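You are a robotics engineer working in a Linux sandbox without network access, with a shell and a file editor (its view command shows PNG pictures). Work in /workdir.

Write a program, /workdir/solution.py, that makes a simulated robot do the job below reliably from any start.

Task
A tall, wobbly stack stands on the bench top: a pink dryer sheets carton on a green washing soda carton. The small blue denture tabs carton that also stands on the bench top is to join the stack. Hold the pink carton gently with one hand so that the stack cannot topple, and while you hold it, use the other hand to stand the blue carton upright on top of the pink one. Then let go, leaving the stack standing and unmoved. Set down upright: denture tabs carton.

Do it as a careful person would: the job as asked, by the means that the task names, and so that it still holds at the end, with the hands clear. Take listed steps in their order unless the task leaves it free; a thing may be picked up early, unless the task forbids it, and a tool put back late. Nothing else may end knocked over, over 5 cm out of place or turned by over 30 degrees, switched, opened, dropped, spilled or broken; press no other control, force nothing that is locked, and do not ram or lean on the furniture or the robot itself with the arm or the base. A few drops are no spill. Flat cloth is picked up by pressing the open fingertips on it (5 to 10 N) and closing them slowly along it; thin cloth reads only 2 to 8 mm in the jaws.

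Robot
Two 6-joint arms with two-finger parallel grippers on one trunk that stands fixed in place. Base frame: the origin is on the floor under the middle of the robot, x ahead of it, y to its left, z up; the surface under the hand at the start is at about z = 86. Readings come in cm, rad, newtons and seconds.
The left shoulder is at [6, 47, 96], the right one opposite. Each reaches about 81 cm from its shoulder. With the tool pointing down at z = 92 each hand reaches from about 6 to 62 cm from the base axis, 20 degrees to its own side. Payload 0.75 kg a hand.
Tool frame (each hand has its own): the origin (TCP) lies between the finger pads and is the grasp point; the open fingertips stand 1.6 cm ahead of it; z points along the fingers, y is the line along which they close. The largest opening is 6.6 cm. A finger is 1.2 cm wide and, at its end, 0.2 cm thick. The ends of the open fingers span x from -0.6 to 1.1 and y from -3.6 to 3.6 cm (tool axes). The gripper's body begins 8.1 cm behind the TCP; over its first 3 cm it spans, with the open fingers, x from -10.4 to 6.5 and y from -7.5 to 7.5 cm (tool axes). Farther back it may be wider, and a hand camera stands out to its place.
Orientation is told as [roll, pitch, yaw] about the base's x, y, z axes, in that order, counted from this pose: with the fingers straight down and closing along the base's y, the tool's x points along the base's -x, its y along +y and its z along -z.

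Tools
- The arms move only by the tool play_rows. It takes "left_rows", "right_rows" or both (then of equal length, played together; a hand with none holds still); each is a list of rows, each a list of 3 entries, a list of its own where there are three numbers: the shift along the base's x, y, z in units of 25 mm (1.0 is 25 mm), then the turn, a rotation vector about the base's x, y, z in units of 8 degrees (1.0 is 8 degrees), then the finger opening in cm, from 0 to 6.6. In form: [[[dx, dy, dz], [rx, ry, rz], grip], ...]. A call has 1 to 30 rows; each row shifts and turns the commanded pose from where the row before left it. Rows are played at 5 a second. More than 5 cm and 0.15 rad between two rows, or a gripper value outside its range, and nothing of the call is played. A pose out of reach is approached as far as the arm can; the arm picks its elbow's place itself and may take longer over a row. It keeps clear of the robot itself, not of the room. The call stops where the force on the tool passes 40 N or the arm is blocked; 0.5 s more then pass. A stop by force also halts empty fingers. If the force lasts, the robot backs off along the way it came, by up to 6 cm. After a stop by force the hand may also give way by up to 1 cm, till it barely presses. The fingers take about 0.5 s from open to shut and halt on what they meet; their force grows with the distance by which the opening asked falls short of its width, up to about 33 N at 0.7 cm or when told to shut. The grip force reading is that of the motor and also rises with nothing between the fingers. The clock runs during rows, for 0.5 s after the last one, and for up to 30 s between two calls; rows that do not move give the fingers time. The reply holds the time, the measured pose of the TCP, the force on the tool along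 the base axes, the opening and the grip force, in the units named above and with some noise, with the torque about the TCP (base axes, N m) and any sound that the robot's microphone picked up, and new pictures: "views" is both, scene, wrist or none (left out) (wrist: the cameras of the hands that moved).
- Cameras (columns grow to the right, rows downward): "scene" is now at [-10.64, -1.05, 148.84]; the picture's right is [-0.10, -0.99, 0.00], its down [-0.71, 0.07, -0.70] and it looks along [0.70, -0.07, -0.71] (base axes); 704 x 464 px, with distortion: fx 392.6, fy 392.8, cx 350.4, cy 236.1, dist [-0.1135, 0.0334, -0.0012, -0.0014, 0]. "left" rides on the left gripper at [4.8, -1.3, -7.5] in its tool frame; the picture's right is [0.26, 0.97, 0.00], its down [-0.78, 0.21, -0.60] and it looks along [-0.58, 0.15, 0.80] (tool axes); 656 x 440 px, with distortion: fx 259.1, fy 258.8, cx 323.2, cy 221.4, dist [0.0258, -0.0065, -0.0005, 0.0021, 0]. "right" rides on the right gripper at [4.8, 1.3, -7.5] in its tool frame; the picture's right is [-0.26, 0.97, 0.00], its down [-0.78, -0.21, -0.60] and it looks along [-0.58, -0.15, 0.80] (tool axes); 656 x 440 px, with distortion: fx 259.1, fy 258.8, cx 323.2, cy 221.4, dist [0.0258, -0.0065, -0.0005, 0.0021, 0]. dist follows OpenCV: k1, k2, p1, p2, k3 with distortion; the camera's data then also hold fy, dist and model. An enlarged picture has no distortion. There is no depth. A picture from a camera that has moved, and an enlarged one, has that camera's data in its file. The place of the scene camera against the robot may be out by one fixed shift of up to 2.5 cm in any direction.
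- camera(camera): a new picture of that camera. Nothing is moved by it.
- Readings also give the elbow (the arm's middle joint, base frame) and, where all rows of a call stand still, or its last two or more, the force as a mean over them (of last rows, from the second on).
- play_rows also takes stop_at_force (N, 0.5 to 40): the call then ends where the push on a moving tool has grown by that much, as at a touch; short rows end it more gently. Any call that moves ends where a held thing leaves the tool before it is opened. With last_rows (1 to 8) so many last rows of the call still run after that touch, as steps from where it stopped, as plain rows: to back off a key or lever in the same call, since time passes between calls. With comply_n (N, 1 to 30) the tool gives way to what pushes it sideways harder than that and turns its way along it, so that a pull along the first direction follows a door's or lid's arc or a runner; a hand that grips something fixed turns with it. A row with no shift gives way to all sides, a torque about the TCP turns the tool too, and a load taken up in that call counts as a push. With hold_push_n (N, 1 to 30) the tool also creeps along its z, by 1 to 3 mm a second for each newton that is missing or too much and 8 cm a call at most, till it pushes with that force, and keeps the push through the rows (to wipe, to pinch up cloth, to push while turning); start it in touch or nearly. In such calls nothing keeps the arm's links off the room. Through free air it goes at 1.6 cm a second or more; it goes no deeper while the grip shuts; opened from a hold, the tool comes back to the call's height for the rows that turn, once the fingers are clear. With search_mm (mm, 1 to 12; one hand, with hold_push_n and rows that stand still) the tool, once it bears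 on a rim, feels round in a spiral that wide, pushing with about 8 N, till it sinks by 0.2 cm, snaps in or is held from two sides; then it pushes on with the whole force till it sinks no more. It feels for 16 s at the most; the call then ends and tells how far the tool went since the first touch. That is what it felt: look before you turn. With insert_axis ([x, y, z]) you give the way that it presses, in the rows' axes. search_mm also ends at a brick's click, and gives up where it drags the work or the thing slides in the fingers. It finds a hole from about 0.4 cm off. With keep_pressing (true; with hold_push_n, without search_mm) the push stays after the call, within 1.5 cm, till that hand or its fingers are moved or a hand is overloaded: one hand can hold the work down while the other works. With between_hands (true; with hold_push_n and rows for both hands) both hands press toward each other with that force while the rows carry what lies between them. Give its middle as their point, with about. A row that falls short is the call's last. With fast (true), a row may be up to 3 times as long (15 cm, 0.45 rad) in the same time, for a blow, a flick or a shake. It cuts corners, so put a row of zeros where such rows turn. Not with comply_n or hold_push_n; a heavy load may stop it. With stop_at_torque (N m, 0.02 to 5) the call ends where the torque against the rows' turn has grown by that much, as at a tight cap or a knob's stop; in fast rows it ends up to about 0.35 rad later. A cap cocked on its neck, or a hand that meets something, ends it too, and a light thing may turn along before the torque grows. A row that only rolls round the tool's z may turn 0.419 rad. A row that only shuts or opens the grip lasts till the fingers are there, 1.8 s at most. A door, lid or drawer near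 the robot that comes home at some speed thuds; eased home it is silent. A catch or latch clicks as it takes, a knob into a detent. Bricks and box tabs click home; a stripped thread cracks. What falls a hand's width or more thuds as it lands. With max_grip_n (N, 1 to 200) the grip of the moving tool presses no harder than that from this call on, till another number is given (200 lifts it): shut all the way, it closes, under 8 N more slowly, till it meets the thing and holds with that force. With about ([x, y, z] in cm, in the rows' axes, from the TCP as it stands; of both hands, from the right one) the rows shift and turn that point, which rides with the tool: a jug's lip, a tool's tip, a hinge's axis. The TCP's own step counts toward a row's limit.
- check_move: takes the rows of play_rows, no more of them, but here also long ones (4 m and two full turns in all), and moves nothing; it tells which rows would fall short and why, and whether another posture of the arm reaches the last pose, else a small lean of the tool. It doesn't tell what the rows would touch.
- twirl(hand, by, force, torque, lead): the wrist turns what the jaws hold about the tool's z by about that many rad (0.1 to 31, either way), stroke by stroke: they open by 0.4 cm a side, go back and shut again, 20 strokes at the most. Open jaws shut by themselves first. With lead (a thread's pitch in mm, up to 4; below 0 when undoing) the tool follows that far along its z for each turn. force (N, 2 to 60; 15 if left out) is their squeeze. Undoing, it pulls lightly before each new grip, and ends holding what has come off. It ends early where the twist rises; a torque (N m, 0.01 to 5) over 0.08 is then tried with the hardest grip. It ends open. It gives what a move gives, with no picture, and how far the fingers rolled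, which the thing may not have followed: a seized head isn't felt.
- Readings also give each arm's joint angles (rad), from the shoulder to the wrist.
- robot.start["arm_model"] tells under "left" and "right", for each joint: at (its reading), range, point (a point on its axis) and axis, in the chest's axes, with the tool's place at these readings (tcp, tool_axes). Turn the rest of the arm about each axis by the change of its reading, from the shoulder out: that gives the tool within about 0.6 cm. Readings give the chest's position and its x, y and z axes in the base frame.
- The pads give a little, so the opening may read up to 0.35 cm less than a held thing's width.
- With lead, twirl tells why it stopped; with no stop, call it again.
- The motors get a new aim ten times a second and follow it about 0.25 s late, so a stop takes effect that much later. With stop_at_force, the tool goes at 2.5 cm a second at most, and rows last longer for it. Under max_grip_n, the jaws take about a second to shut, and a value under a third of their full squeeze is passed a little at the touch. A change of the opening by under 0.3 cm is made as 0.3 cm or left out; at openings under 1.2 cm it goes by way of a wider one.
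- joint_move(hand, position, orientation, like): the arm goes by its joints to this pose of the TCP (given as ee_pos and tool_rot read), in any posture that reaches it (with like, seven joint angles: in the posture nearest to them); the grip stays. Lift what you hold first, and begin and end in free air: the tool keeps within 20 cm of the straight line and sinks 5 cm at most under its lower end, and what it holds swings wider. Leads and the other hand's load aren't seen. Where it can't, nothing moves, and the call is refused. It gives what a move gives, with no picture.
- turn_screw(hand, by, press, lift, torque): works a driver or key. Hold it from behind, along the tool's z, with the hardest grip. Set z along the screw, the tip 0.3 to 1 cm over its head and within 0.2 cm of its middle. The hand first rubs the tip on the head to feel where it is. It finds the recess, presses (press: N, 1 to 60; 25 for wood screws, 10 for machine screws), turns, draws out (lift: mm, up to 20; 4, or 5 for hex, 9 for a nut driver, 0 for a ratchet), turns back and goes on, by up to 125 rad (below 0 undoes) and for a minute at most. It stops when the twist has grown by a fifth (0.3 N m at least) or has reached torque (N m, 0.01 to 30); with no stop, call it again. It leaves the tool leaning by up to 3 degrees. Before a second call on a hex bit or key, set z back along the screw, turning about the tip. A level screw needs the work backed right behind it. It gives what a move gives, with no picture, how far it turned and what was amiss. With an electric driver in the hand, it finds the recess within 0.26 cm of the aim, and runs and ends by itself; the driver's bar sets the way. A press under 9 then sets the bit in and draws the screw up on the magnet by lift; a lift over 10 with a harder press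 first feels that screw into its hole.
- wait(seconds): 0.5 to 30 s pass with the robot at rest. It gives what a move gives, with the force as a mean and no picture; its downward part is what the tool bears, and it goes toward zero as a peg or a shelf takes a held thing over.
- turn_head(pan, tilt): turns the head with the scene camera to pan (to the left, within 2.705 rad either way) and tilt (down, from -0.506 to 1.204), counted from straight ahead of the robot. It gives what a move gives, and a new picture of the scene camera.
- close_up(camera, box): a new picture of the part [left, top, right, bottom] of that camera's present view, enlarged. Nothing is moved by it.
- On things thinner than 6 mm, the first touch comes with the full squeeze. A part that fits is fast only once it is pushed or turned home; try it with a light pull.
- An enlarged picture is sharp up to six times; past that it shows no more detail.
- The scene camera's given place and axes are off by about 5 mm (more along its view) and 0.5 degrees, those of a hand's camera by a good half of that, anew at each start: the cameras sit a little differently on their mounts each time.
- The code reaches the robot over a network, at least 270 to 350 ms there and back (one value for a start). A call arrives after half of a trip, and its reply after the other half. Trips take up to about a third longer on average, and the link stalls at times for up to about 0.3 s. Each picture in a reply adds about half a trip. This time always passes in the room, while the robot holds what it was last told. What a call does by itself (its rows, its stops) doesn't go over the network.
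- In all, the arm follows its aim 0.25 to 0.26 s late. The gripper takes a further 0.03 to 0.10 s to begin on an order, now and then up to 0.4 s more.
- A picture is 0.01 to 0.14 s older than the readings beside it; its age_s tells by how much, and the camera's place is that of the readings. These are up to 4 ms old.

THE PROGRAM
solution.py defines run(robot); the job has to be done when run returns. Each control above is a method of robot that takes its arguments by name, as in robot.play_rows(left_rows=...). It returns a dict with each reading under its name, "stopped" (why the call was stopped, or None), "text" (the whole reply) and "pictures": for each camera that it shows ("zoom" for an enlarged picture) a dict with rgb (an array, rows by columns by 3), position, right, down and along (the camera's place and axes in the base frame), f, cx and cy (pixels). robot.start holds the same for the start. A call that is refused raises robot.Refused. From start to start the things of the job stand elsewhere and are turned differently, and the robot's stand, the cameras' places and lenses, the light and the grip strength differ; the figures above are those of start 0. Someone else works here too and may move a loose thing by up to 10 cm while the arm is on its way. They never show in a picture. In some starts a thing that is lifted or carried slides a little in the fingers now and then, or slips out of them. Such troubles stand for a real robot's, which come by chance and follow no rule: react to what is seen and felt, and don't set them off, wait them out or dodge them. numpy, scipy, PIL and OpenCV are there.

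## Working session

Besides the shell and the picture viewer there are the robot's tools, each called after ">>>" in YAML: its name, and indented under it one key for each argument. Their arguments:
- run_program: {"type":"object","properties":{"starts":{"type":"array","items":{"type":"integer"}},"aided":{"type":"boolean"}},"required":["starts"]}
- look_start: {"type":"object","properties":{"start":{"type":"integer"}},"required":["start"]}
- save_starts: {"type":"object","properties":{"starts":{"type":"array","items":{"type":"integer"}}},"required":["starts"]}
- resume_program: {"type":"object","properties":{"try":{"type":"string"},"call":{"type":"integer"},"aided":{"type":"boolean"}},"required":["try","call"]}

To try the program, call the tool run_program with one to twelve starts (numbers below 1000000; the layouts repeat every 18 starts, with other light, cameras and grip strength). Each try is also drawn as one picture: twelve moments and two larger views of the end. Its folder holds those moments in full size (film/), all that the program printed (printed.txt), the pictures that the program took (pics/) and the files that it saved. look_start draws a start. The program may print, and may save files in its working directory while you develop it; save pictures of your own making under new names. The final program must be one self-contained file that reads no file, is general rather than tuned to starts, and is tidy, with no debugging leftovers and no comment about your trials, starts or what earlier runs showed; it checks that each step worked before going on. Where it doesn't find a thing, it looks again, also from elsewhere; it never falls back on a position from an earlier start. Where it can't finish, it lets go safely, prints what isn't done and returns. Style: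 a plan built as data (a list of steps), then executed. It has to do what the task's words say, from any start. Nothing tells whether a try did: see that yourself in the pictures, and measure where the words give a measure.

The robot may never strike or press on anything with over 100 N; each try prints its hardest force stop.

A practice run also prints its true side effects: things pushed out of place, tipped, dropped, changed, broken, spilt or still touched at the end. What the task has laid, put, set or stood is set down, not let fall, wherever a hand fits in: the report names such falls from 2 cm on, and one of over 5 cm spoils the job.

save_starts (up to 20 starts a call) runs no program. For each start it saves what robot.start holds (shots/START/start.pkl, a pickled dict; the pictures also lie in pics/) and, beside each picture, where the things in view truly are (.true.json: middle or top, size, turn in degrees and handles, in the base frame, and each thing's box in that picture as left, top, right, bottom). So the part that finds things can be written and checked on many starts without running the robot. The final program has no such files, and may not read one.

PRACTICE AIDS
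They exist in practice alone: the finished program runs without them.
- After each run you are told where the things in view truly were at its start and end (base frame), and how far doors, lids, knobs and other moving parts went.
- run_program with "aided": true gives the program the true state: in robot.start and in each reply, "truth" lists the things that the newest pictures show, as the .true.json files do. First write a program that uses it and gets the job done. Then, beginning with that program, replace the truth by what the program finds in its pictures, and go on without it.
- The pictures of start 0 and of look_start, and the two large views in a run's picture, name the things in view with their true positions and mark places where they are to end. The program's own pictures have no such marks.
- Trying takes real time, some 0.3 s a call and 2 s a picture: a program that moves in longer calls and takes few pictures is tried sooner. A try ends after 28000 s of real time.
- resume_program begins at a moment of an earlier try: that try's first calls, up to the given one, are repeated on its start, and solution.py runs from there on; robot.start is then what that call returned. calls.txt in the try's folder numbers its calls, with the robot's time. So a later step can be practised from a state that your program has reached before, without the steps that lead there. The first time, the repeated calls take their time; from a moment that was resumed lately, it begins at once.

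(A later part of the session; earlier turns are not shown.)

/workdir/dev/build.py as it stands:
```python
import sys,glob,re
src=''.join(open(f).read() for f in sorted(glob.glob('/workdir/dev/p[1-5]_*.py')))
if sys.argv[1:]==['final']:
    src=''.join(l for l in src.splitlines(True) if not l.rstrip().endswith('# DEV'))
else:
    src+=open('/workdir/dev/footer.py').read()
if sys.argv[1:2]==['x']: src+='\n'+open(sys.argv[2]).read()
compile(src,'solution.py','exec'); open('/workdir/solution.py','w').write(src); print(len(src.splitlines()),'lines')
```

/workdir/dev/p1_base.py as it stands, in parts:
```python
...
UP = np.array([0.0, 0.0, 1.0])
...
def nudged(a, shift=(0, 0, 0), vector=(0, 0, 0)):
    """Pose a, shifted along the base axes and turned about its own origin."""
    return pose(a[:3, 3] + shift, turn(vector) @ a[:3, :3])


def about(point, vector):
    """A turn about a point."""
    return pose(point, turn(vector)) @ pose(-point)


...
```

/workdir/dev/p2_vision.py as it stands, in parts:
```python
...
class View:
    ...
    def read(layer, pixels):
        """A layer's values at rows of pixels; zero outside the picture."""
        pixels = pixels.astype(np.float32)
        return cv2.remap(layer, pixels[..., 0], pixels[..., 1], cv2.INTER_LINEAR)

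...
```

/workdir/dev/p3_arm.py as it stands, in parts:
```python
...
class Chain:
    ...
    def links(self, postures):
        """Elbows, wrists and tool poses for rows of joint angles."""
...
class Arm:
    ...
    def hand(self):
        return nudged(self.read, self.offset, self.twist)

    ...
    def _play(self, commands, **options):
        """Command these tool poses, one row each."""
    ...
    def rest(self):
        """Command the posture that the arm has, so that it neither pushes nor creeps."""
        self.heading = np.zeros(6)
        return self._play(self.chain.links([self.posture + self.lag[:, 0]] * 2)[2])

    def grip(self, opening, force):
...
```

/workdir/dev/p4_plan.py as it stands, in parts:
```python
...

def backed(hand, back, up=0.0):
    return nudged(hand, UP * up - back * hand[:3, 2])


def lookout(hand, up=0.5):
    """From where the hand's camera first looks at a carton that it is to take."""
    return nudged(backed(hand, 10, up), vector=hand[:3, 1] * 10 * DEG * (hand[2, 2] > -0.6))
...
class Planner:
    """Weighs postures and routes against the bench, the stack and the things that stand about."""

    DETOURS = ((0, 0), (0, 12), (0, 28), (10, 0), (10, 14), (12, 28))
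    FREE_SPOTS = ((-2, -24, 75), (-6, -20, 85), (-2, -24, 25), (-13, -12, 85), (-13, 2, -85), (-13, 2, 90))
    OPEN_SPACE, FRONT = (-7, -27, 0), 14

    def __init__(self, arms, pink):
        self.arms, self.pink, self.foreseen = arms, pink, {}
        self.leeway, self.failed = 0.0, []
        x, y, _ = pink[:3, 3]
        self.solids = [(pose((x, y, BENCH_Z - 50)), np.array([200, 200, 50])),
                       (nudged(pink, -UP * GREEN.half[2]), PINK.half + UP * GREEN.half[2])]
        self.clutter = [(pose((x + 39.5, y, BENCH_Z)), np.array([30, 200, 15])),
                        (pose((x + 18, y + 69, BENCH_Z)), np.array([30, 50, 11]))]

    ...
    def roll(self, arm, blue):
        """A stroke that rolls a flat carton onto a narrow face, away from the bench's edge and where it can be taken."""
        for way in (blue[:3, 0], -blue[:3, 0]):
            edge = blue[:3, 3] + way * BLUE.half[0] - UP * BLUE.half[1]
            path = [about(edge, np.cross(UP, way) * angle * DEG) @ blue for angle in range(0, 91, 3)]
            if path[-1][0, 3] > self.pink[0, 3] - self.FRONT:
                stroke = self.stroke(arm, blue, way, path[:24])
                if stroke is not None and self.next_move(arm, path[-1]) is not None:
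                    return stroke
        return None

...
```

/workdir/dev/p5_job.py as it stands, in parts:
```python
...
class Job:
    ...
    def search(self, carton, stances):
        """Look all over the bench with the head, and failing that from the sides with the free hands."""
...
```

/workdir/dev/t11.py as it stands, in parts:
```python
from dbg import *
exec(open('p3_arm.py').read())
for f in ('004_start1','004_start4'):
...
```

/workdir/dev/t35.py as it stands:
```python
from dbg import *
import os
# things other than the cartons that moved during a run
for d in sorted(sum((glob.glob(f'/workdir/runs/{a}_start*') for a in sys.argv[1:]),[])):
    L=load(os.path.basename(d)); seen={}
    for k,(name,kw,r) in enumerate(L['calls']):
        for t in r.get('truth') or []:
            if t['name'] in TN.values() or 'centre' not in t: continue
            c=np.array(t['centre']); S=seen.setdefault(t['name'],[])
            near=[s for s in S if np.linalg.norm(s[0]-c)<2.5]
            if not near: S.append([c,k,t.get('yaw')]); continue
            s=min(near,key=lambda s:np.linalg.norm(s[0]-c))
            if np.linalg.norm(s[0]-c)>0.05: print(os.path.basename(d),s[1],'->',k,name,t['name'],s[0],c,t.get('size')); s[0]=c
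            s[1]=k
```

>>> run_program:
  starts: [53,60,55,61,66,56]
  aided: true

```text
start 53: the program ran to its end; ended at 172 s after 66 calls; force stops 0; side effects: none; picture: runs/023_start53/film.png
truly, at the start (base frame, cm): dryer sheets box middle [41.0, 5.0, 108.5], turned -90.0 degrees; denture tabs box middle [31.9, -2.2, 91.2], turned -54.0 degrees; hair colour box middle [35.0, 30.0, 91.2], turned -90.0 degrees; toothbrush head middle [58.8, -53.0, 104.9], turned -90.0 degrees; ultraviolet steriliser box start button middle [52.8, 45.9, 91.2], slid to -0.0 (shut 0.0, open 0.3); electric toothbrush power button middle [57.4, -53.0, 96.5], slid to -0.0 (shut 0.0, open 0.3); ultraviolet steriliser box lid middle [54.9, 59.0, 91.7], turned to -0.0 degrees (shut 0.0, open 100.0); electric toothbrush middle [59.0, -53.0, 93.5], turned -90.0 degrees; ultraviolet steriliser box middle [55.0, 56.6, 88.5], turned -90.0 degrees; brush washer pad middle [57.0, 33.0, 89.3], turned to 0.0 degrees (shut 0.0, open 360.0); brush washer middle [57.0, 31.5, 89.8], turned -90.0 degrees; bench jug middle [57.5, -25.0, 93.2], turned 0.0 degrees; rechargeable battery middle [51.9, -70.0, 86.7], turned -94.0 degrees
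truly, at the end (base frame, cm): dryer sheets box middle [40.9, 4.9, 108.5], turned -90.0 degrees; denture tabs box middle [41.2, 5.0, 121.2], turned -90.0 degrees; hair colour box middle [35.0, 30.0, 91.2], turned -90.0 degrees; toothbrush head middle [58.8, -53.0, 104.9], turned -90.0 degrees; ultraviolet steriliser box start button middle [52.8, 45.9, 91.2], slid to -0.0 (shut 0.0, open 0.3); electric toothbrush power button middle [57.4, -53.0, 96.5], slid to -0.0 (shut 0.0, open 0.3); ultraviolet steriliser box lid middle [54.9, 59.0, 91.7], turned to -0.0 degrees (shut 0.0, open 100.0); electric toothbrush middle [59.0, -53.0, 93.5], turned -90.0 degrees; ultraviolet steriliser box middle [55.0, 56.6, 88.5], turned -90.0 degrees; brush washer pad middle [57.0, 33.0, 89.3], turned to 0.0 degrees (shut 0.0, open 360.0); brush washer middle [57.0, 31.5, 89.8], turned -90.0 degrees; bench jug middle [57.5, -25.0, 93.2], turned 0.0 degrees; brush washer switch middle [55.8, 26.1, 89.3], slid to 0.0 (shut 0.0, open 1.8); rechargeable battery middle [51.9, -70.0, 86.7], turned -94.0 degrees
truly, parts that move: ultraviolet steriliser box start button slides from 0 (shut) to 3 (open) mm: -0 at the start, -0 to -0 on the way, -0 at the end; electric toothbrush power button slides from 0 (shut) to 3 (open) mm: -0 at the start, -0 to -0 on the way, -0 at the end; ultraviolet steriliser box lid turns from 0 (shut) to 100 (open) degrees: -0 at the start, -0 to -0 on the way, -0 at the end; brush washer pad turns from 0 (shut) to 360 (open) degrees: 0 at the start, 0 to 0 on the way, 0 at the end; brush washer switch slides from 0 (shut) to 18 (open) mm: 0 at the start, 0 to 0 on the way, 0 at the end; roller heater switch slides from 0 (shut) to 18 (open) mm: 0 at the start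, 0 to 0 on the way, 0 at the end; bench third top drawer slides from 0 (shut) to 400 (open) mm: 0 at the start, 0 to 0 on the way, 0 at the end; wax warmer dial turns from 0 (shut) to 180 (open) degrees: 0 at the start, 0 to 0 on the way, 0 at the end
Done: the blue carton stands on the stack, and both hands are clear.
calls 66 time 171.7

start 60: the program ran to its end; ended at 162 s after 65 calls; force stops 0; side effects: none; picture: runs/023_start60/film.png
truly, at the start (base frame, cm): dryer sheets box middle [41.0, 5.0, 108.5], turned -90.0 degrees; denture tabs box middle [35.4, -8.8, 91.2], turned 47.0 degrees; hair colour box middle [35.0, 30.0, 91.2], turned -90.0 degrees; toothbrush head middle [58.8, -53.0, 104.9], turned -90.0 degrees; ultraviolet steriliser box start button middle [52.8, 45.9, 91.2], slid to -0.0 (shut 0.0, open 0.3); electric toothbrush power button middle [57.4, -53.0, 96.5], slid to -0.0 (shut 0.0, open 0.3); ultraviolet steriliser box lid middle [54.9, 59.0, 91.7], turned to -0.0 degrees (shut 0.0, open 100.0); electric toothbrush middle [59.0, -53.0, 93.5], turned -90.0 degrees; ultraviolet steriliser box middle [55.0, 56.6, 88.5], turned -90.0 degrees; brush washer pad middle [57.0, 33.0, 89.3], turned to 0.0 degrees (shut 0.0, open 360.0); brush washer middle [57.0, 31.5, 89.8], turned -90.0 degrees; bench jug middle [57.5, -25.0, 93.2], turned 0.0 degrees; brush washer switch middle [55.8, 26.1, 89.3], slid to 0.0 (shut 0.0, open 1.8); rechargeable battery middle [51.9, -70.0, 86.7], turned -94.0 degrees
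truly, at the end (base frame, cm): dryer sheets box middle [41.0, 5.0, 108.5], turned -90.0 degrees; denture tabs box middle [41.0, 4.9, 121.2], turned 87.0 degrees; hair colour box middle [35.0, 30.0, 91.2], turned -90.0 degrees; toothbrush head middle [58.8, -53.0, 104.9], turned -90.0 degrees; ultraviolet steriliser box start button middle [52.8, 45.9, 91.2], slid to -0.0 (shut 0.0, open 0.3); electric toothbrush power button middle [57.4, -53.0, 96.5], slid to -0.0 (shut 0.0, open 0.3); ultraviolet steriliser box lid middle [54.9, 59.0, 91.7], turned to -0.0 degrees (shut 0.0, open 100.0); electric toothbrush middle [59.0, -53.0, 93.5], turned -90.0 degrees; ultraviolet steriliser box middle [55.0, 56.6, 88.5], turned -90.0 degrees; brush washer pad middle [57.0, 33.0, 89.3], turned to 0.0 degrees (shut 0.0, open 360.0); brush washer middle [57.0, 31.5, 89.8], turned -90.0 degrees; bench jug middle [57.5, -25.0, 93.2], turned 0.0 degrees; brush washer switch middle [55.8, 26.1, 89.3], slid to 0.0 (shut 0.0, open 1.8); rechargeable battery middle [51.9, -70.0, 86.7], turned -94.0 degrees
truly, parts that move: ultraviolet steriliser box start button slides from 0 (shut) to 3 (open) mm: -0 at the start, -0 to -0 on the way, -0 at the end; electric toothbrush power button slides from 0 (shut) to 3 (open) mm: -0 at the start, -0 to -0 on the way, -0 at the end; ultraviolet steriliser box lid turns from 0 (shut) to 100 (open) degrees: -0 at the start, -0 to -0 on the way, -0 at the end; brush washer pad turns from 0 (shut) to 360 (open) degrees: 0 at the start, 0 to 0 on the way, 0 at the end; brush washer switch slides from 0 (shut) to 18 (open) mm: 0 at the start, 0 to 0 on the way, 0 at the end; bench third top drawer slides from 0 (shut) to 400 (open) mm: 0 at the start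, 0 to 0 on the way, 0 at the end; wax warmer lid turns from 0 (shut) to 105 (open) degrees: -0 at the start, -0 to -0 on the way, -0 at the end
Done: the blue carton stands on the stack, and both hands are clear.
calls 65 time 161.5

start 55: the program ran to its end; ended at 137 s after 52 calls; force stops 0; side effects: none; picture: runs/023_start55/film.png
truly, at the start (base frame, cm): dryer sheets box middle [46.0, 5.0, 108.5], turned -90.0 degrees; denture tabs box middle [52.6, -9.9, 91.2], turned -171.0 degrees; hair colour box middle [40.0, 30.0, 91.2], turned -90.0 degrees; toothbrush head middle [63.8, -53.0, 104.9], turned -90.0 degrees; ultraviolet steriliser box start button middle [57.8, 45.9, 91.2], slid to -0.0 (shut 0.0, open 0.3); electric toothbrush power button middle [62.4, -53.0, 96.5], slid to -0.0 (shut 0.0, open 0.3); ultraviolet steriliser box lid middle [59.9, 59.0, 91.7], turned to -0.0 degrees (shut 0.0, open 100.0); electric toothbrush middle [64.0, -53.0, 93.5], turned -90.0 degrees; ultraviolet steriliser box middle [60.0, 56.6, 88.5], turned -90.0 degrees; brush washer pad middle [62.0, 33.0, 89.3], turned to 0.0 degrees (shut 0.0, open 360.0); brush washer middle [62.0, 31.5, 89.8], turned -90.0 degrees; bench jug middle [62.5, -25.0, 93.2], turned 0.0 degrees
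truly, at the end (base frame, cm): dryer sheets box middle [46.0, 5.0, 108.5], turned -90.0 degrees; denture tabs box middle [45.6, 4.9, 121.2], turned -109.0 degrees; hair colour box middle [40.0, 30.0, 91.2], turned -90.0 degrees; toothbrush head middle [63.8, -53.0, 104.9], turned -90.0 degrees; ultraviolet steriliser box start button middle [57.8, 45.9, 91.2], slid to -0.0 (shut 0.0, open 0.3); electric toothbrush power button middle [62.4, -53.0, 96.5], slid to -0.0 (shut 0.0, open 0.3); ultraviolet steriliser box lid middle [59.9, 59.0, 91.7], turned to -0.0 degrees (shut 0.0, open 100.0); electric toothbrush middle [64.0, -53.0, 93.5], turned -90.0 degrees; ultraviolet steriliser box middle [60.0, 56.6, 88.5], turned -90.0 degrees; bench light switch middle [14.0, -88.6, 115.0], turned to 14.0 degrees (shut 0.0, open 14.0); brush washer pad middle [62.0, 33.0, 89.3], turned to 0.0 degrees (shut 0.0, open 360.0)
truly, parts that move: ultraviolet steriliser box start button slides from 0 (shut) to 3 (open) mm: -0 at the start, -0 to -0 on the way, -0 at the end; electric toothbrush power button slides from 0 (shut) to 3 (open) mm: -0 at the start, -0 to -0 on the way, -0 at the end; ultraviolet steriliser box lid turns from 0 (shut) to 100 (open) degrees: -0 at the start, -0 to -0 on the way, -0 at the end; brush washer pad turns from 0 (shut) to 360 (open) degrees: 0 at the start, 0 to 0 on the way, 0 at the end; brush washer switch slides from 0 (shut) to 18 (open) mm: 0 at the start, 0 to 0 on the way, 0 at the end; wax warmer dial turns from 0 (shut) to 180 (open) degrees: 0 at the start, 0 to 0 on the way, 0 at the end; bench third top drawer slides from 0 (shut) to 400 (open) mm: 0 at the start, 0 to 0 on the way, 0 at the end; roller heater lid turns from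 0 (shut) to 100 (open) degrees: -0 at the start, -0 to -0 on the way, -0 at the end
Done: the blue carton stands on the stack, and both hands are clear.
calls 52 time 135.9

start 61: the program ran to its end; ended at 143 s after 57 calls; force stops 0; side effects: none; picture: runs/023_start61/film.png
truly, at the start (base frame, cm): dryer sheets box middle [46.0, 5.0, 108.5], turned -90.0 degrees; denture tabs box middle [47.1, -22.9, 91.2], turned -175.0 degrees; hair colour box middle [40.0, 30.0, 91.2], turned -90.0 degrees; toothbrush head middle [63.8, -53.0, 104.9], turned -90.0 degrees; ultraviolet steriliser box start button middle [57.8, 45.9, 91.2], slid to -0.0 (shut 0.0, open 0.3); electric toothbrush power button middle [62.4, -53.0, 96.5], slid to -0.0 (shut 0.0, open 0.3); ultraviolet steriliser box lid middle [59.9, 59.0, 91.7], turned to -0.0 degrees (shut 0.0, open 100.0); electric toothbrush middle [64.0, -53.0, 93.5], turned -90.0 degrees; ultraviolet steriliser box middle [60.0, 56.6, 88.5], turned -90.0 degrees; brush washer pad middle [62.0, 33.0, 89.3], turned to 0.0 degrees (shut 0.0, open 360.0); bench light switch middle [14.0, -88.6, 115.0], turned to 14.0 degrees (shut 0.0, open 14.0); brush washer middle [62.0, 31.5, 89.8], turned -90.0 degrees; bench jug middle [62.5, -25.0, 93.2], turned 0.0 degrees
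truly, at the end (base frame, cm): dryer sheets box middle [46.0, 4.9, 108.5], turned -90.0 degrees; denture tabs box middle [46.0, 5.1, 121.2], turned -105.0 degrees; hair colour box middle [40.0, 30.0, 91.2], turned -90.0 degrees; toothbrush head middle [63.8, -53.0, 104.9], turned -90.0 degrees; ultraviolet steriliser box start button middle [57.8, 45.9, 91.2], slid to -0.0 (shut 0.0, open 0.3); electric toothbrush power button middle [62.4, -53.0, 96.5], slid to -0.0 (shut 0.0, open 0.3); ultraviolet steriliser box lid middle [59.9, 59.0, 91.7], turned to -0.0 degrees (shut 0.0, open 100.0); electric toothbrush middle [64.0, -53.0, 93.5], turned -90.0 degrees; ultraviolet steriliser box middle [60.0, 56.6, 88.5], turned -90.0 degrees; bench light switch middle [14.0, -88.6, 115.0], turned to 14.0 degrees (shut 0.0, open 14.0); brush washer pad middle [62.0, 33.0, 89.3], turned to 0.0 degrees (shut 0.0, open 360.0)
truly, parts that move: ultraviolet steriliser box start button slides from 0 (shut) to 3 (open) mm: -0 at the start, -0 to -0 on the way, -0 at the end; electric toothbrush power button slides from 0 (shut) to 3 (open) mm: -0 at the start, -0 to -0 on the way, -0 at the end; ultraviolet steriliser box lid turns from 0 (shut) to 100 (open) degrees: -0 at the start, -0 to -0 on the way, -0 at the end; brush washer pad turns from 0 (shut) to 360 (open) degrees: 0 at the start, 0 to 0 on the way, 0 at the end; bench light switch turns from 0 (shut) to 14 (open) degrees: 14 at the start, 14 to 14 on the way, 14 at the end; brush washer switch slides from 0 (shut) to 18 (open) mm: 0 at the start, 0 to 0 on the way, 0 at the end; bench third top drawer slides from 0 (shut) to 400 (open) mm: 0 at the start, 0 to 0 on the way, 0 at the end; straightener arm turns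 from 0 (shut) to 9 (open) degrees: 9 at the start, 9 to 9 on the way, 9 at the end
Done: the blue carton stands on the stack, and both hands are clear.
calls 57 time 142.8

start 66: the program ran to its end; ended at 205 s after 72 calls; force stops 0; side effects: none; picture: runs/023_start66/film.png
truly, at the start (base frame, cm): dryer sheets box middle [41.0, 5.0, 108.5], turned -90.0 degrees; denture tabs box middle [41.6, -21.8, 91.2], turned 96.0 degrees; hair colour box middle [35.0, 30.0, 91.2], turned -90.0 degrees; toothbrush head middle [58.8, -53.0, 104.9], turned -90.0 degrees; ultraviolet steriliser box start button middle [52.8, 45.9, 91.2], slid to -0.0 (shut 0.0, open 0.3); electric toothbrush power button middle [57.4, -53.0, 96.5], slid to -0.0 (shut 0.0, open 0.3); ultraviolet steriliser box lid middle [54.9, 59.0, 91.7], turned to -0.0 degrees (shut 0.0, open 100.0); electric toothbrush middle [59.0, -53.0, 93.5], turned -90.0 degrees; ultraviolet steriliser box middle [55.0, 56.6, 88.5], turned -90.0 degrees; brush washer pad middle [57.0, 33.0, 89.3], turned to 0.0 degrees (shut 0.0, open 360.0); brush washer middle [57.0, 31.5, 89.8], turned -90.0 degrees; bench jug middle [57.5, -25.0, 93.2], turned 0.0 degrees; brush washer switch middle [55.8, 26.1, 89.3], slid to 0.0 (shut 0.0, open 1.8); rechargeable battery middle [51.9, -70.0, 86.7], turned -94.0 degrees
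truly, at the end (base frame, cm): dryer sheets box middle [40.9, 5.1, 108.5], turned -90.0 degrees; denture tabs box middle [40.4, 4.8, 121.2], turned -94.0 degrees; hair colour box middle [35.0, 30.0, 91.2], turned -90.0 degrees; toothbrush head middle [58.8, -53.0, 104.9], turned -90.0 degrees; ultraviolet steriliser box start button middle [52.8, 45.9, 91.2], slid to -0.0 (shut 0.0, open 0.3); electric toothbrush power button middle [57.4, -53.0, 96.5], slid to -0.0 (shut 0.0, open 0.3); ultraviolet steriliser box lid middle [54.9, 59.0, 91.7], turned to -0.0 degrees (shut 0.0, open 100.0); electric toothbrush middle [59.0, -53.0, 93.5], turned -90.0 degrees; ultraviolet steriliser box middle [55.0, 56.6, 88.5], turned -90.0 degrees; brush washer pad middle [57.0, 33.0, 89.3], turned to 0.0 degrees (shut 0.0, open 360.0); brush washer middle [57.0, 31.5, 89.8], turned -90.0 degrees; bench jug middle [57.5, -25.0, 93.2], turned 0.0 degrees; brush washer switch middle [55.8, 26.1, 89.3], slid to 0.0 (shut 0.0, open 1.8); rechargeable battery middle [51.9, -70.0, 86.7], turned -94.0 degrees
truly, parts that move: ultraviolet steriliser box start button slides from 0 (shut) to 3 (open) mm: -0 at the start, -0 to -0 on the way, -0 at the end; electric toothbrush power button slides from 0 (shut) to 3 (open) mm: -0 at the start, -0 to -0 on the way, -0 at the end; ultraviolet steriliser box lid turns from 0 (shut) to 100 (open) degrees: -0 at the start, -0 to -0 on the way, -0 at the end; brush washer pad turns from 0 (shut) to 360 (open) degrees: 0 at the start, 0 to 0 on the way, 0 at the end; brush washer switch slides from 0 (shut) to 18 (open) mm: 0 at the start, 0 to 0 on the way, 0 at the end; bench third top drawer slides from 0 (shut) to 400 (open) mm: 0 at the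 start, 0 to 0 on the way, 0 at the end; straightener arm turns from 0 (shut) to 9 (open) degrees: 9 at the start, 9 to 9 on the way, 9 at the end; wax warmer dial turns from 0 (shut) to 180 (open) degrees: 0 at the start, 0 to 0 on the way, 0 at the end
Could not get a clear way to grip the blue carton: the right arm was stopped: stopped in row 30 (right hand): the held thing left the tool; the commanded pose is now the measured one.
Done: the blue carton stands on the stack, and both hands are clear.
calls 72 time 204.6

start 56: the program ran to its end; ended at 190 s after 74 calls; force stops 0; side effects: none; picture: runs/023_start56/film.png
truly, at the start (base frame, cm): dryer sheets box middle [41.0, 5.0, 108.5], turned -90.0 degrees; denture tabs box middle [44.0, -15.8, 91.2], turned 88.0 degrees; hair colour box middle [35.0, 30.0, 91.2], turned -90.0 degrees; toothbrush head middle [58.8, -53.0, 104.9], turned -90.0 degrees; ultraviolet steriliser box start button middle [52.8, 45.9, 91.2], slid to -0.0 (shut 0.0, open 0.3); electric toothbrush power button middle [57.4, -53.0, 96.5], slid to -0.0 (shut 0.0, open 0.3); ultraviolet steriliser box lid middle [54.9, 59.0, 91.7], turned to -0.0 degrees (shut 0.0, open 100.0); electric toothbrush middle [59.0, -53.0, 93.5], turned -90.0 degrees; ultraviolet steriliser box middle [55.0, 56.6, 88.5], turned -90.0 degrees; brush washer pad middle [57.0, 33.0, 89.3], turned to 0.0 degrees (shut 0.0, open 360.0); bench jug middle [57.5, -25.0, 93.2], turned 0.0 degrees; brush washer middle [57.0, 31.5, 89.8], turned -90.0 degrees; rechargeable battery middle [51.9, -70.0, 86.7], turned -94.0 degrees
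truly, at the end (base frame, cm): dryer sheets box middle [40.9, 5.0, 108.5], turned -90.0 degrees; denture tabs box middle [40.1, 5.3, 121.2], turned 87.0 degrees; hair colour box middle [35.0, 30.0, 91.2], turned -90.0 degrees; toothbrush head middle [58.8, -53.0, 104.9], turned -90.0 degrees; ultraviolet steriliser box start button middle [52.8, 45.9, 91.2], slid to -0.0 (shut 0.0, open 0.3); electric toothbrush power button middle [57.4, -53.0, 96.5], slid to -0.0 (shut 0.0, open 0.3); ultraviolet steriliser box lid middle [54.9, 59.0, 91.7], turned to -0.0 degrees (shut 0.0, open 100.0); electric toothbrush middle [59.0, -53.0, 93.5], turned -90.0 degrees; ultraviolet steriliser box middle [55.0, 56.6, 88.5], turned -90.0 degrees; brush washer pad middle [57.0, 33.0, 89.3], turned to 0.0 degrees (shut 0.0, open 360.0); brush washer middle [57.0, 31.5, 89.8], turned -90.0 degrees; bench jug middle [57.5, -25.0, 93.2], turned 0.0 degrees; brush washer switch middle [55.8, 26.1, 89.3], slid to 0.0 (shut 0.0, open 1.8); rechargeable battery middle [51.9, -70.0, 86.7], turned -94.0 degrees
truly, parts that move: ultraviolet steriliser box start button slides from 0 (shut) to 3 (open) mm: -0 at the start, -0 to -0 on the way, -0 at the end; electric toothbrush power button slides from 0 (shut) to 3 (open) mm: -0 at the start, -0 to -0 on the way, -0 at the end; ultraviolet steriliser box lid turns from 0 (shut) to 100 (open) degrees: -0 at the start, -0 to -0 on the way, -0 at the end; brush washer pad turns from 0 (shut) to 360 (open) degrees: 0 at the start, 0 to 0 on the way, 0 at the end; brush washer switch slides from 0 (shut) to 18 (open) mm: 0 at the start, 0 to 0 on the way, 0 at the end; straightener arm turns from 0 (shut) to 9 (open) degrees: 9 at the start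, 9 to 9 on the way, 9 at the end; bench third top drawer slides from 0 (shut) to 400 (open) mm: 0 at the start, 0 to 0 on the way, 0 at the end; roller heater lid turns from 0 (shut) to 100 (open) degrees: -0 at the start, -0 to -0 on the way, -0 at the end
Done: the blue carton stands on the stack, and both hands are clear.
calls 74 time 189.4
```

```bash
cd /workdir/dev; python3 summ.py 023; python3 t35.py 023; grep -n "load\|lower\|stack \|truth dent" ../runs/023_start56/log.txt | tail -22 | cut -c1-150; grep -n "load\|lower\|stack \|truth dent" ../runs/023_start66/log.txt | tail -32| cut -c1-150
```

```text
023_start53 66 zb:0.48/0.82 miss 13 load 5  [ 0.1  -0.02 12.75] tilt 1.3  ([41.2, 5.0, 121.2], -90.0, 0)  ([40.9, 4.9, 108.5], -90.0, 0)
    [5] grip left az -54 dip 10 at [-1.   0.   2.4] bend -1 leeway 0.0 to False
023_start55 52 zp:0.56/0.89 miss 9 load 4  [-0.49 -0.13 12.75] tilt 1.0  ([45.6, 4.9, 121.2], -109.0, 0)  ([46.0, 5.0, 108.5], -90.0, 0)
    [6] grip right az 9 dip 14 at [-1.   0.   1.5] bend 1 leeway 0.0 to False
023_start56 74 zp:0.54/0.89 miss 16 load 4  [-0.95  0.22 12.75] tilt 1.1  ([40.1, 5.3, 121.2], 87.0, 0)  ([40.9, 5.0, 108.5], -90.0, 0)
    [4] grip right az 88 dip 72 at [-0.3  0.   3.8] bend 1 leeway 0.0 to (array([ 40., -18.,  91.]), 75)
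    [27] grip right az 75 dip 14 at [-1.   0.   1.5] bend 1 leeway 0.0 to False
023_start60 65 zp:0.57/0.92 zb:0.58/0.77 miss 10 load 5  [-0.12 -0.1  12.75] tilt 1.3  ([41.0, 4.9, 121.2], 87.0, 0)  ([41.0, 5.0, 108.5], -90.0, 0)
    [7] grip right az 46 dip 10 at [-1.   0.   2.4] bend -1 leeway 0.0 to False
023_start61 57 zp:0.59/0.93 miss 9 load 5  [-0.16  0.16 12.75] tilt 1.1  ([46.0, 5.1, 121.2], -105.0, 0)  ([46.0, 4.9, 108.5], -90.0, 0)
    [6] grip right az 5 dip 14 at [-1.   0.   1.5] bend 1 leeway 0.0 to False
023_start66 72 zb:0.59/0.74 miss 16 load 4  [-0.54 -0.24 12.75] tilt 0.8  ([40.4, 4.8, 121.2], -94.0, 0)  ([40.9, 5.1, 108.5], -90.0, 0)
    [5] grip right az -84 dip 72 at [-0.3  0.   2.2] bend 1 leeway 0.0 to (array([ 38., -20.,  91.]), 75)
    [16] STOP stopped in row 30 (right hand): the held thing left the tool; the commanded pose is now the measured one
    [16] !! the right arm was stopped: stopped in row 30 (right hand): the held thing left the tool; the commanded pose is now the measured one
    [23] grip right az 15 dip 14 at [-1.   0.   1.5] bend 1 leeway 0.0 to False
76:[49]     truth dentu ([41.3, -5.6, 127.7], 90.0, 1)
77:[50]     truth dentu ([41.0, -4.8, 127.6], 91.0, 0)
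81:[51]   load [ 0.6  -9.85  5.97] tilt 1.2
83:[52]     truth dentu ([40.2, 5.1, 125.2], 87.0, 1)
86:[53]   load [-0.17  0.05  3.6 ] tilt 0.3
87:[54]     truth dentu ([40.6, 5.3, 121.8], 87.0, 2)
90:[55]   load [0.15 0.3  0.24] tilt 1.1
92:[56]     truth dentu ([40.6, 5.3, 121.9], 87.0, 2)
93:[57]     truth dentu ([40.5, 5.1, 121.3], 86.0, 0)
94:[57]   lower depth 0.7 miss [-0.01  0.08  0.44]
96:[58]     truth dentu ([40.3, 5.1, 121.2], 87.0, 0)
97:[58]   lower depth 1.3 miss [-0.16  0.06  0.92]
98:[59]     truth dentu ([40.3, 5.2, 121.4], 87.0, 0)
99:[60]     truth dentu ([40.2, 5.2, 121.5], 87.0, 0)
102:[60]   load [-0.38  0.16  0.  ] tilt 1.2
104:[61]     truth dentu ([40.1, 5.2, 121.6], 87.0, 1)
105:[62]     truth dentu ([40.1, 5.3, 121.2], 87.0, 0)
106:[63]     truth dentu ([40.1, 5.3, 121.3], 87.0, 0)
108:[65]     truth dentu ([40.1, 5.3, 121.2], 87.0, 0)
111:[65]   stack [-0.95  0.22 12.75] tilt 1.1
114:[73] == check that the stack stands unmoved
117:[74]   stack [-0.95  0.22 12.75] tilt 1.1
6:[1]     truth dentu ([41.6, -21.8, 91.2], 96.0, 0)
27:[14]     truth dentu ([41.6, -21.8, 91.3], 96.0, 0)
29:[15]     truth dentu ([41.6, -21.8, 95.1], 96.0, 1)
32:[16]     truth dentu ([40.3, -20.0, 91.2], -165.0, 0)
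69:[44]     truth dentu ([40.3, -20.0, 91.3], -165.0, 0)
71:[45]     truth dentu ([40.3, -19.8, 95.3], -164.0, 0)
74:[46]     truth dentu ([40.8, -16.2, 124.0], -150.0, 1)
76:[47]     truth dentu ([42.1, -5.5, 126.9], -100.0, 2)
77:[48]     truth dentu ([42.0, -4.5, 127.2], -94.0, 2)
81:[49]   load [ 1.48 -9.4   5.77] tilt 2.6
83:[50]     truth dentu ([40.7, 5.0, 124.8], -94.0, 1)
86:[51]   load [0.19 0.03 3.35] tilt 0.4
87:[52]     truth dentu ([40.9, 5.1, 121.9], -94.0, 1)
90:[53]   load [0.32 0.1  0.41] tilt 0.9
92:[55]     truth dentu ([40.6, 4.9, 121.2], -94.0, 0)
93:[55]   lower depth 0.7 miss [-0.03 -0.15  0.48]
95:[56]     truth dentu ([40.4, 4.7, 121.2], -94.0, 1)
96:[56]   lower depth 1.3 miss [-0.25 -0.29  1.03]
98:[57]     truth dentu ([40.4, 4.8, 121.3], -94.0, 0)
101:[58]   load [-0.49 -0.22  0.  ] tilt 0.9
103:[59]     truth dentu ([40.4, 4.8, 121.2], -94.0, 0)
108:[63]   stack [-0.54 -0.23 12.75] tilt 0.9
111:[71] == check that the stack stands unmoved
114:[72]   stack [-0.54 -0.24 12.75] tilt 0.8
```

View /workdir/runs/023_start66/film.png

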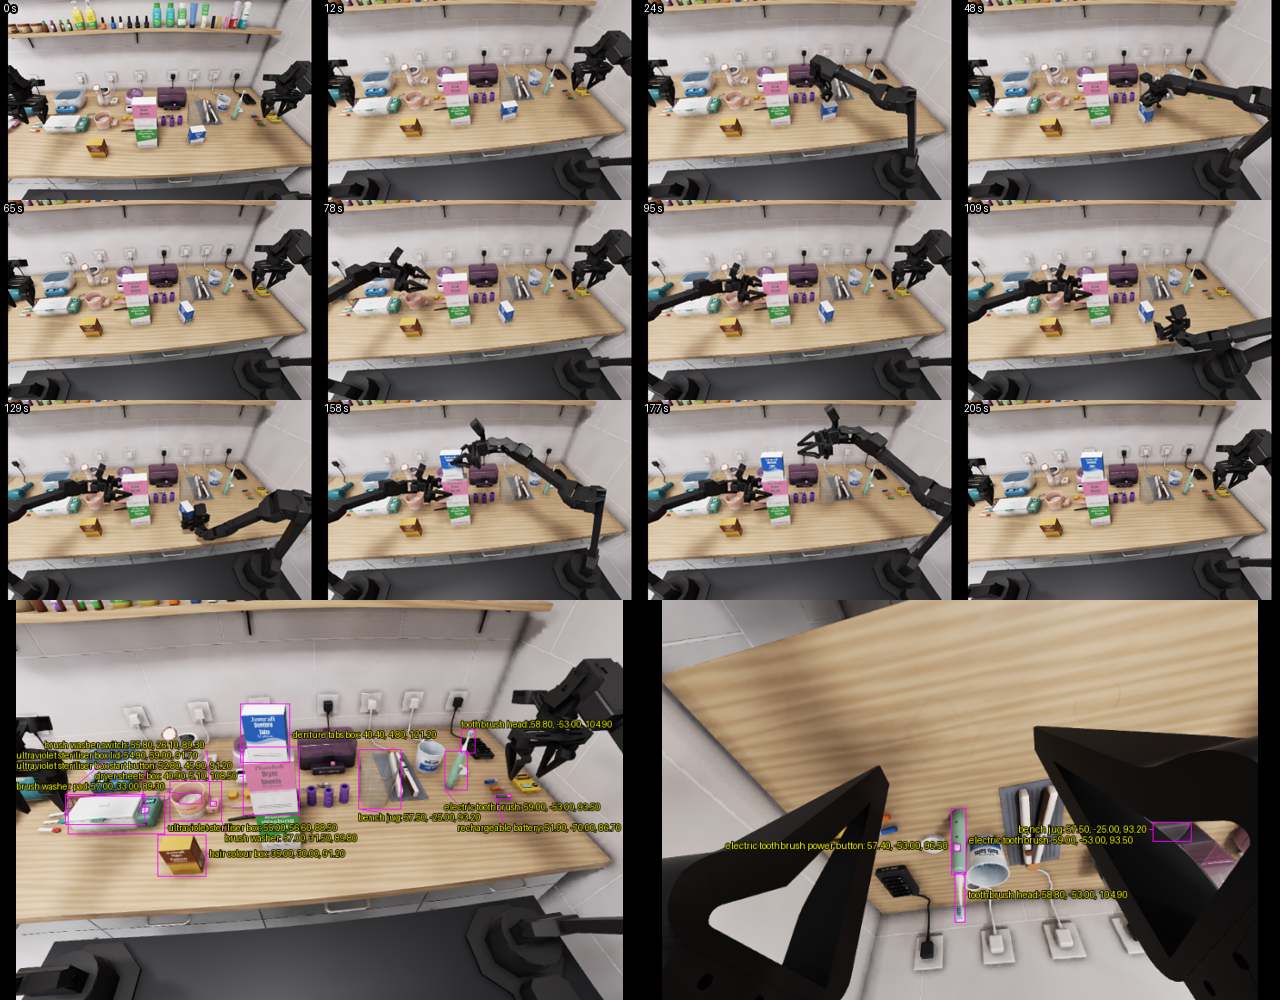

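```bash
cd /workdir/dev; cat > t47.py <<'E'
import sys,glob,re
import numpy as np
for run in sys.argv[1:]:
  for d in sorted(glob.glob(f'/workdir/runs/{run}_start*'),key=lambda d:int(d.split('start')[1])):
    T=open(d+'/log.txt').read().split('\n')
    idx=[i for i,l in enumerate(T) if '== stand the blue' in l]
    if not idx: continue
    pos=None; out=[]
    for i,l in enumerate(T):
        m=re.search(r'truth dentu \((\[.*?\]), (\S+), (\d+)',l)
        if m: pos=np.array(eval(m[1])); tl=m[3]
        if i==idx[-1]: p0=pos.copy()
        if i>idx[-1]:
            if m: out.append(f'{pos[0]-p0[0]:+.1f}/{pos[2]-121.2:.1f}/{tl}')
            if '  lower' in l: out.append('L')
            if '  load' in l: out.append('M')
            if '== let go of the blue' in l: out.append('|')
            if '== check that the blue' in l: break
    print(d.split('/')[-1],f'{p0[2]-121.2:.1f}',' '.join(out))
E
python3 t47.py 013 021 022 023
```

```text
013_start39 0.6 +0.0/0.7/2 -0.4/0.0/0 L -0.5/0.0/0 L -0.5/0.1/0 M -0.7/1.3/0 +0.0/1.4/1 +0.0/1.3/1 +0.0/0.0/0 L +0.0/0.1/0 M | -0.1/0.1/0 +0.0/0.0/0
013_start40 1.1 -0.1/0.1/1 L -0.3/0.0/0 L -0.3/0.1/0 M -0.4/1.3/0 +0.3/1.1/1 +0.3/1.2/1 +0.2/0.1/0 L M | +0.1/0.1/0 +0.1/0.0/0
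013_start41 0.4 -0.1/0.5/2 -0.5/0.0/0 L L -0.5/0.1/0 -0.6/0.1/0 M | -0.7/0.2/0 -0.7/0.0/0
013_start42 0.6 +0.0/0.7/1 -0.2/0.0/0 L -0.2/0.0/0 L -0.2/0.1/0 M | -0.2/0.0/0
013_start43 0.9 -0.1/1.0/1 -0.4/0.1/1 L -0.6/0.1/0 L M -0.7/1.4/0 +0.1/1.4/1 +0.1/0.0/0 L +0.1/0.3/0 M | +0.1/0.6/0 +0.0/0.0/0
013_start44 1.0 -0.2/0.1/0 L -0.2/0.0/0 L -0.2/0.1/0 M | -0.2/0.0/0
013_start45 1.2 -0.2/0.1/0 L -0.2/0.1/0 L -0.3/0.1/0 M | -0.2/0.1/0 -0.2/0.0/0
013_start46 1.1 -0.1/1.1/1 -0.4/0.1/0 L -0.3/-0.1/0 L -0.3/0.0/0 M | -0.3/0.1/0 -0.3/0.1/0
013_start47 1.0 -0.1/1.0/1 -0.2/0.1/0 L -0.3/0.0/0 L -0.3/0.1/0 -0.4/0.1/0 M -0.7/1.5/0 -0.2/1.6/0 +0.0/1.7/1 +0.0/0.1/0 L L M | +0.0/0.0/0 +0.0/0.1/0
013_start48 0.7 +0.0/0.7/1 -0.3/0.0/0 L -0.3/0.0/0 L -0.3/0.1/0 M | -0.3/0.0/0 -0.3/0.1/0 -0.3/0.0/0
013_start49 1.1 +0.0/1.2/1 +0.0/0.0/0 L +0.0/0.1/0 M | +0.0/0.0/0
013_start50 1.1 +0.0/1.2/1 -0.1/0.0/0 L -0.2/0.0/0 L -0.2/0.1/0 M -0.3/1.5/0 +0.4/1.4/0 +0.4/1.4/1 +0.2/0.0/0 L +0.2/0.1/0 M |
021_start42 0.7 +0.0/0.8/2 -0.1/0.1/0 L -0.2/-0.1/0 L -0.2/0.0/0 M | -0.2/0.1/0 -0.2/0.0/0
021_start44 0.8 +0.0/0.9/1 -0.1/0.0/0 L -0.3/0.0/0 L -0.3/0.1/0 M -0.2/1.4/0 +0.3/1.4/0 +0.2/0.1/0 L M |
021_start47 0.9 +0.0/0.0/0 L M | +0.0/0.1/0 +0.0/0.0/0
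021_start51 0.4 -0.4/0.0/1 L -0.6/-0.1/1 L -0.6/0.0/1 M | -0.6/0.2/1 -0.6/0.1/0 -0.5/0.1/0
022_start11 1.2 +0.1/0.1/0 L +0.0/0.0/0 L M | +0.0/0.1/0 +0.0/0.0/0
022_start65 1.2 +0.2/0.0/0 L M | +0.2/0.1/0 +0.2/0.0/0
022_start83 0.6 +0.1/0.6/1 +0.2/0.1/0 L +0.1/0.0/1 L +0.1/0.1/0 M | +0.1/0.1/1 +0.2/0.0/0
022_start101 1.0 +0.0/0.9/1 +0.0/0.0/0 L L +0.0/0.1/0 M | +0.0/0.0/0
022_start119 1.1 -0.1/1.1/1 -0.1/0.0/0 L +0.0/0.0/0 L M | +0.0/0.1/0 +0.0/0.0/0
022_start137 1.4 +0.1/0.0/0 L +0.0/0.0/0 L +0.0/0.1/0 M | +0.0/0.0/0
023_start53 1.2 +0.0/0.1/1 L +0.0/-0.2/1 L +0.0/0.0/0 +0.0/0.1/0 M -0.2/1.2/0 +0.6/1.3/1 +0.7/-0.1/0 L +0.7/-0.2/0 L +0.7/0.1/0 M | +0.7/0.2/0 +0.7/0.0/0
023_start55 1.4 +0.1/0.1/1 L +0.0/0.0/0 L +0.0/0.1/0 M | +0.0/0.3/1 +0.1/0.0/0
023_start56 0.6 +0.0/0.7/2 -0.1/0.1/0 L -0.3/0.0/0 L -0.3/0.2/0 -0.4/0.3/0 M | -0.5/0.4/1 -0.5/0.0/0 -0.5/0.1/0
023_start60 0.6 -0.1/0.7/2 -0.3/0.1/1 L -0.4/0.0/0 L -0.4/0.1/0 M -0.6/1.6/1 +0.2/1.4/1 +0.1/1.5/1 +0.2/0.1/0 L M | +0.2/0.0/0
023_start61 0.7 +0.0/0.8/2 -0.3/0.1/0 L -0.3/0.0/0 L -0.3/0.1/0 M -0.3/1.1/0 +0.3/1.3/1 +0.2/0.1/0 L +0.3/0.1/0 M | +0.3/0.2/0 +0.2/0.0/0
023_start66 0.7 -0.3/0.0/0 L -0.5/0.0/1 L -0.5/0.1/0 M | -0.5/0.0/0
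```

```bash
cd /workdir/dev; mkdir -p old5; cp p*.py old5/; python3 - <<'E'
import re
def sub(f,a,b):
    s=open(f).read(); assert s.count(a)==1,(f,a,s.count(a)); open(f,'w').write(s.replace(a,b))
sub('p3_arm.py','''        """Command the posture that the arm has, so that it neither pushes nor creeps."""
        self.heading = np.zeros(6)
        return self._play(self.chain.links([self.posture + self.lag[:, 0]] * 2)[2])
''','''        """Command the posture that the arm has, so that it pushes no more than keeps a load seated."""
        self.heading = np.zeros(6)
        tool = self.chain.links(self.posture + self.lag[:, 0])[2][0]
        return self._play([tool if self.load is None else nudged(tool, -0.25 * UP)] * 2)
''')
sub('p4_plan.py','''def backed(hand, back, up=0.0):
    return nudged(hand, UP * up - back * hand[:3, 2])


''','')
sub('p1_base.py','''def about(point, vector):''','''def backed(hand, back, up=0.0):
    """A hand's pose, drawn back along its fingers and raised."""
    return nudged(hand, UP * up - back * hand[:3, 2])


def about(point, vector):''')
sub('p4_plan.py','''    """Weighs postures and routes against the bench, the stack and the things that stand about."""

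    DETOURS''','''    """Weighs postures and routes against the bench, the stack and the things that stand about.

    The back and the left end of the bench are crowded (`clutter`), so the hand's body keeps out of
    them. The free spots, as (ahead, left, yaw in degrees), lie in the working space round the stack.
    """

    DETOURS''')
E
python3 build.py final; cd ..; awk 'length>120{print FILENAME": "FNR": "length}' solution.py; python3 -m pyflakes solution.py 2>&1 | head; python3 -m pycodestyle --max-line-length=120 solution.py 2>&1 | head; grep -n "say(\|DEV\|truth\|pickle\|open(" solution.py; python3 - <<'E'
import ast,re,collections
s=open('/workdir/solution.py').read(); t=ast.parse(s)
names=set()
for n in ast.walk(t):
    if isinstance(n,(ast.FunctionDef,ast.ClassDef)): names.add(n.name)
    if isinstance(n,ast.Name) and isinstance(n.ctx,ast.Store) and n.id.isupper(): names.add(n.id)
    if isinstance(n,ast.Attribute) and isinstance(n.ctx,ast.Store): names.add(n.attr)
for k in sorted(names):
    if len(re.findall(r'\b'+k+r'\b',s))<2: print('unused',k)
E
```

```text
1399 lines
solution.py: 988: 121
python3.13: No module named pyflakes
python3.13: No module named pycodestyle
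```

```bash
cd /workdir/dev; sed -n 988p ../solution.py; python3 - <<'E'
def sub(f,a,b):
    s=open(f).read(); assert s.count(a)==1,(f,a,s.count(a)); open(f,'w').write(s.replace(a,b))
sub('p4_plan.py','"""A stroke that rolls a flat carton onto a narrow face, away from the bench\'s edge and where it can be taken."""','"""A stroke that rolls a flat carton onto a narrow face, clear of the bench\'s edge, where it can be taken."""')
E
python3 build.py; awk 'length>120 && !/# DEV/{print FILENAME": "FNR": "length}' p*.py
```

```text
        """A stroke that rolls a flat carton onto a narrow face, away from the bench's edge and where it can be taken."""
1465 lines
```

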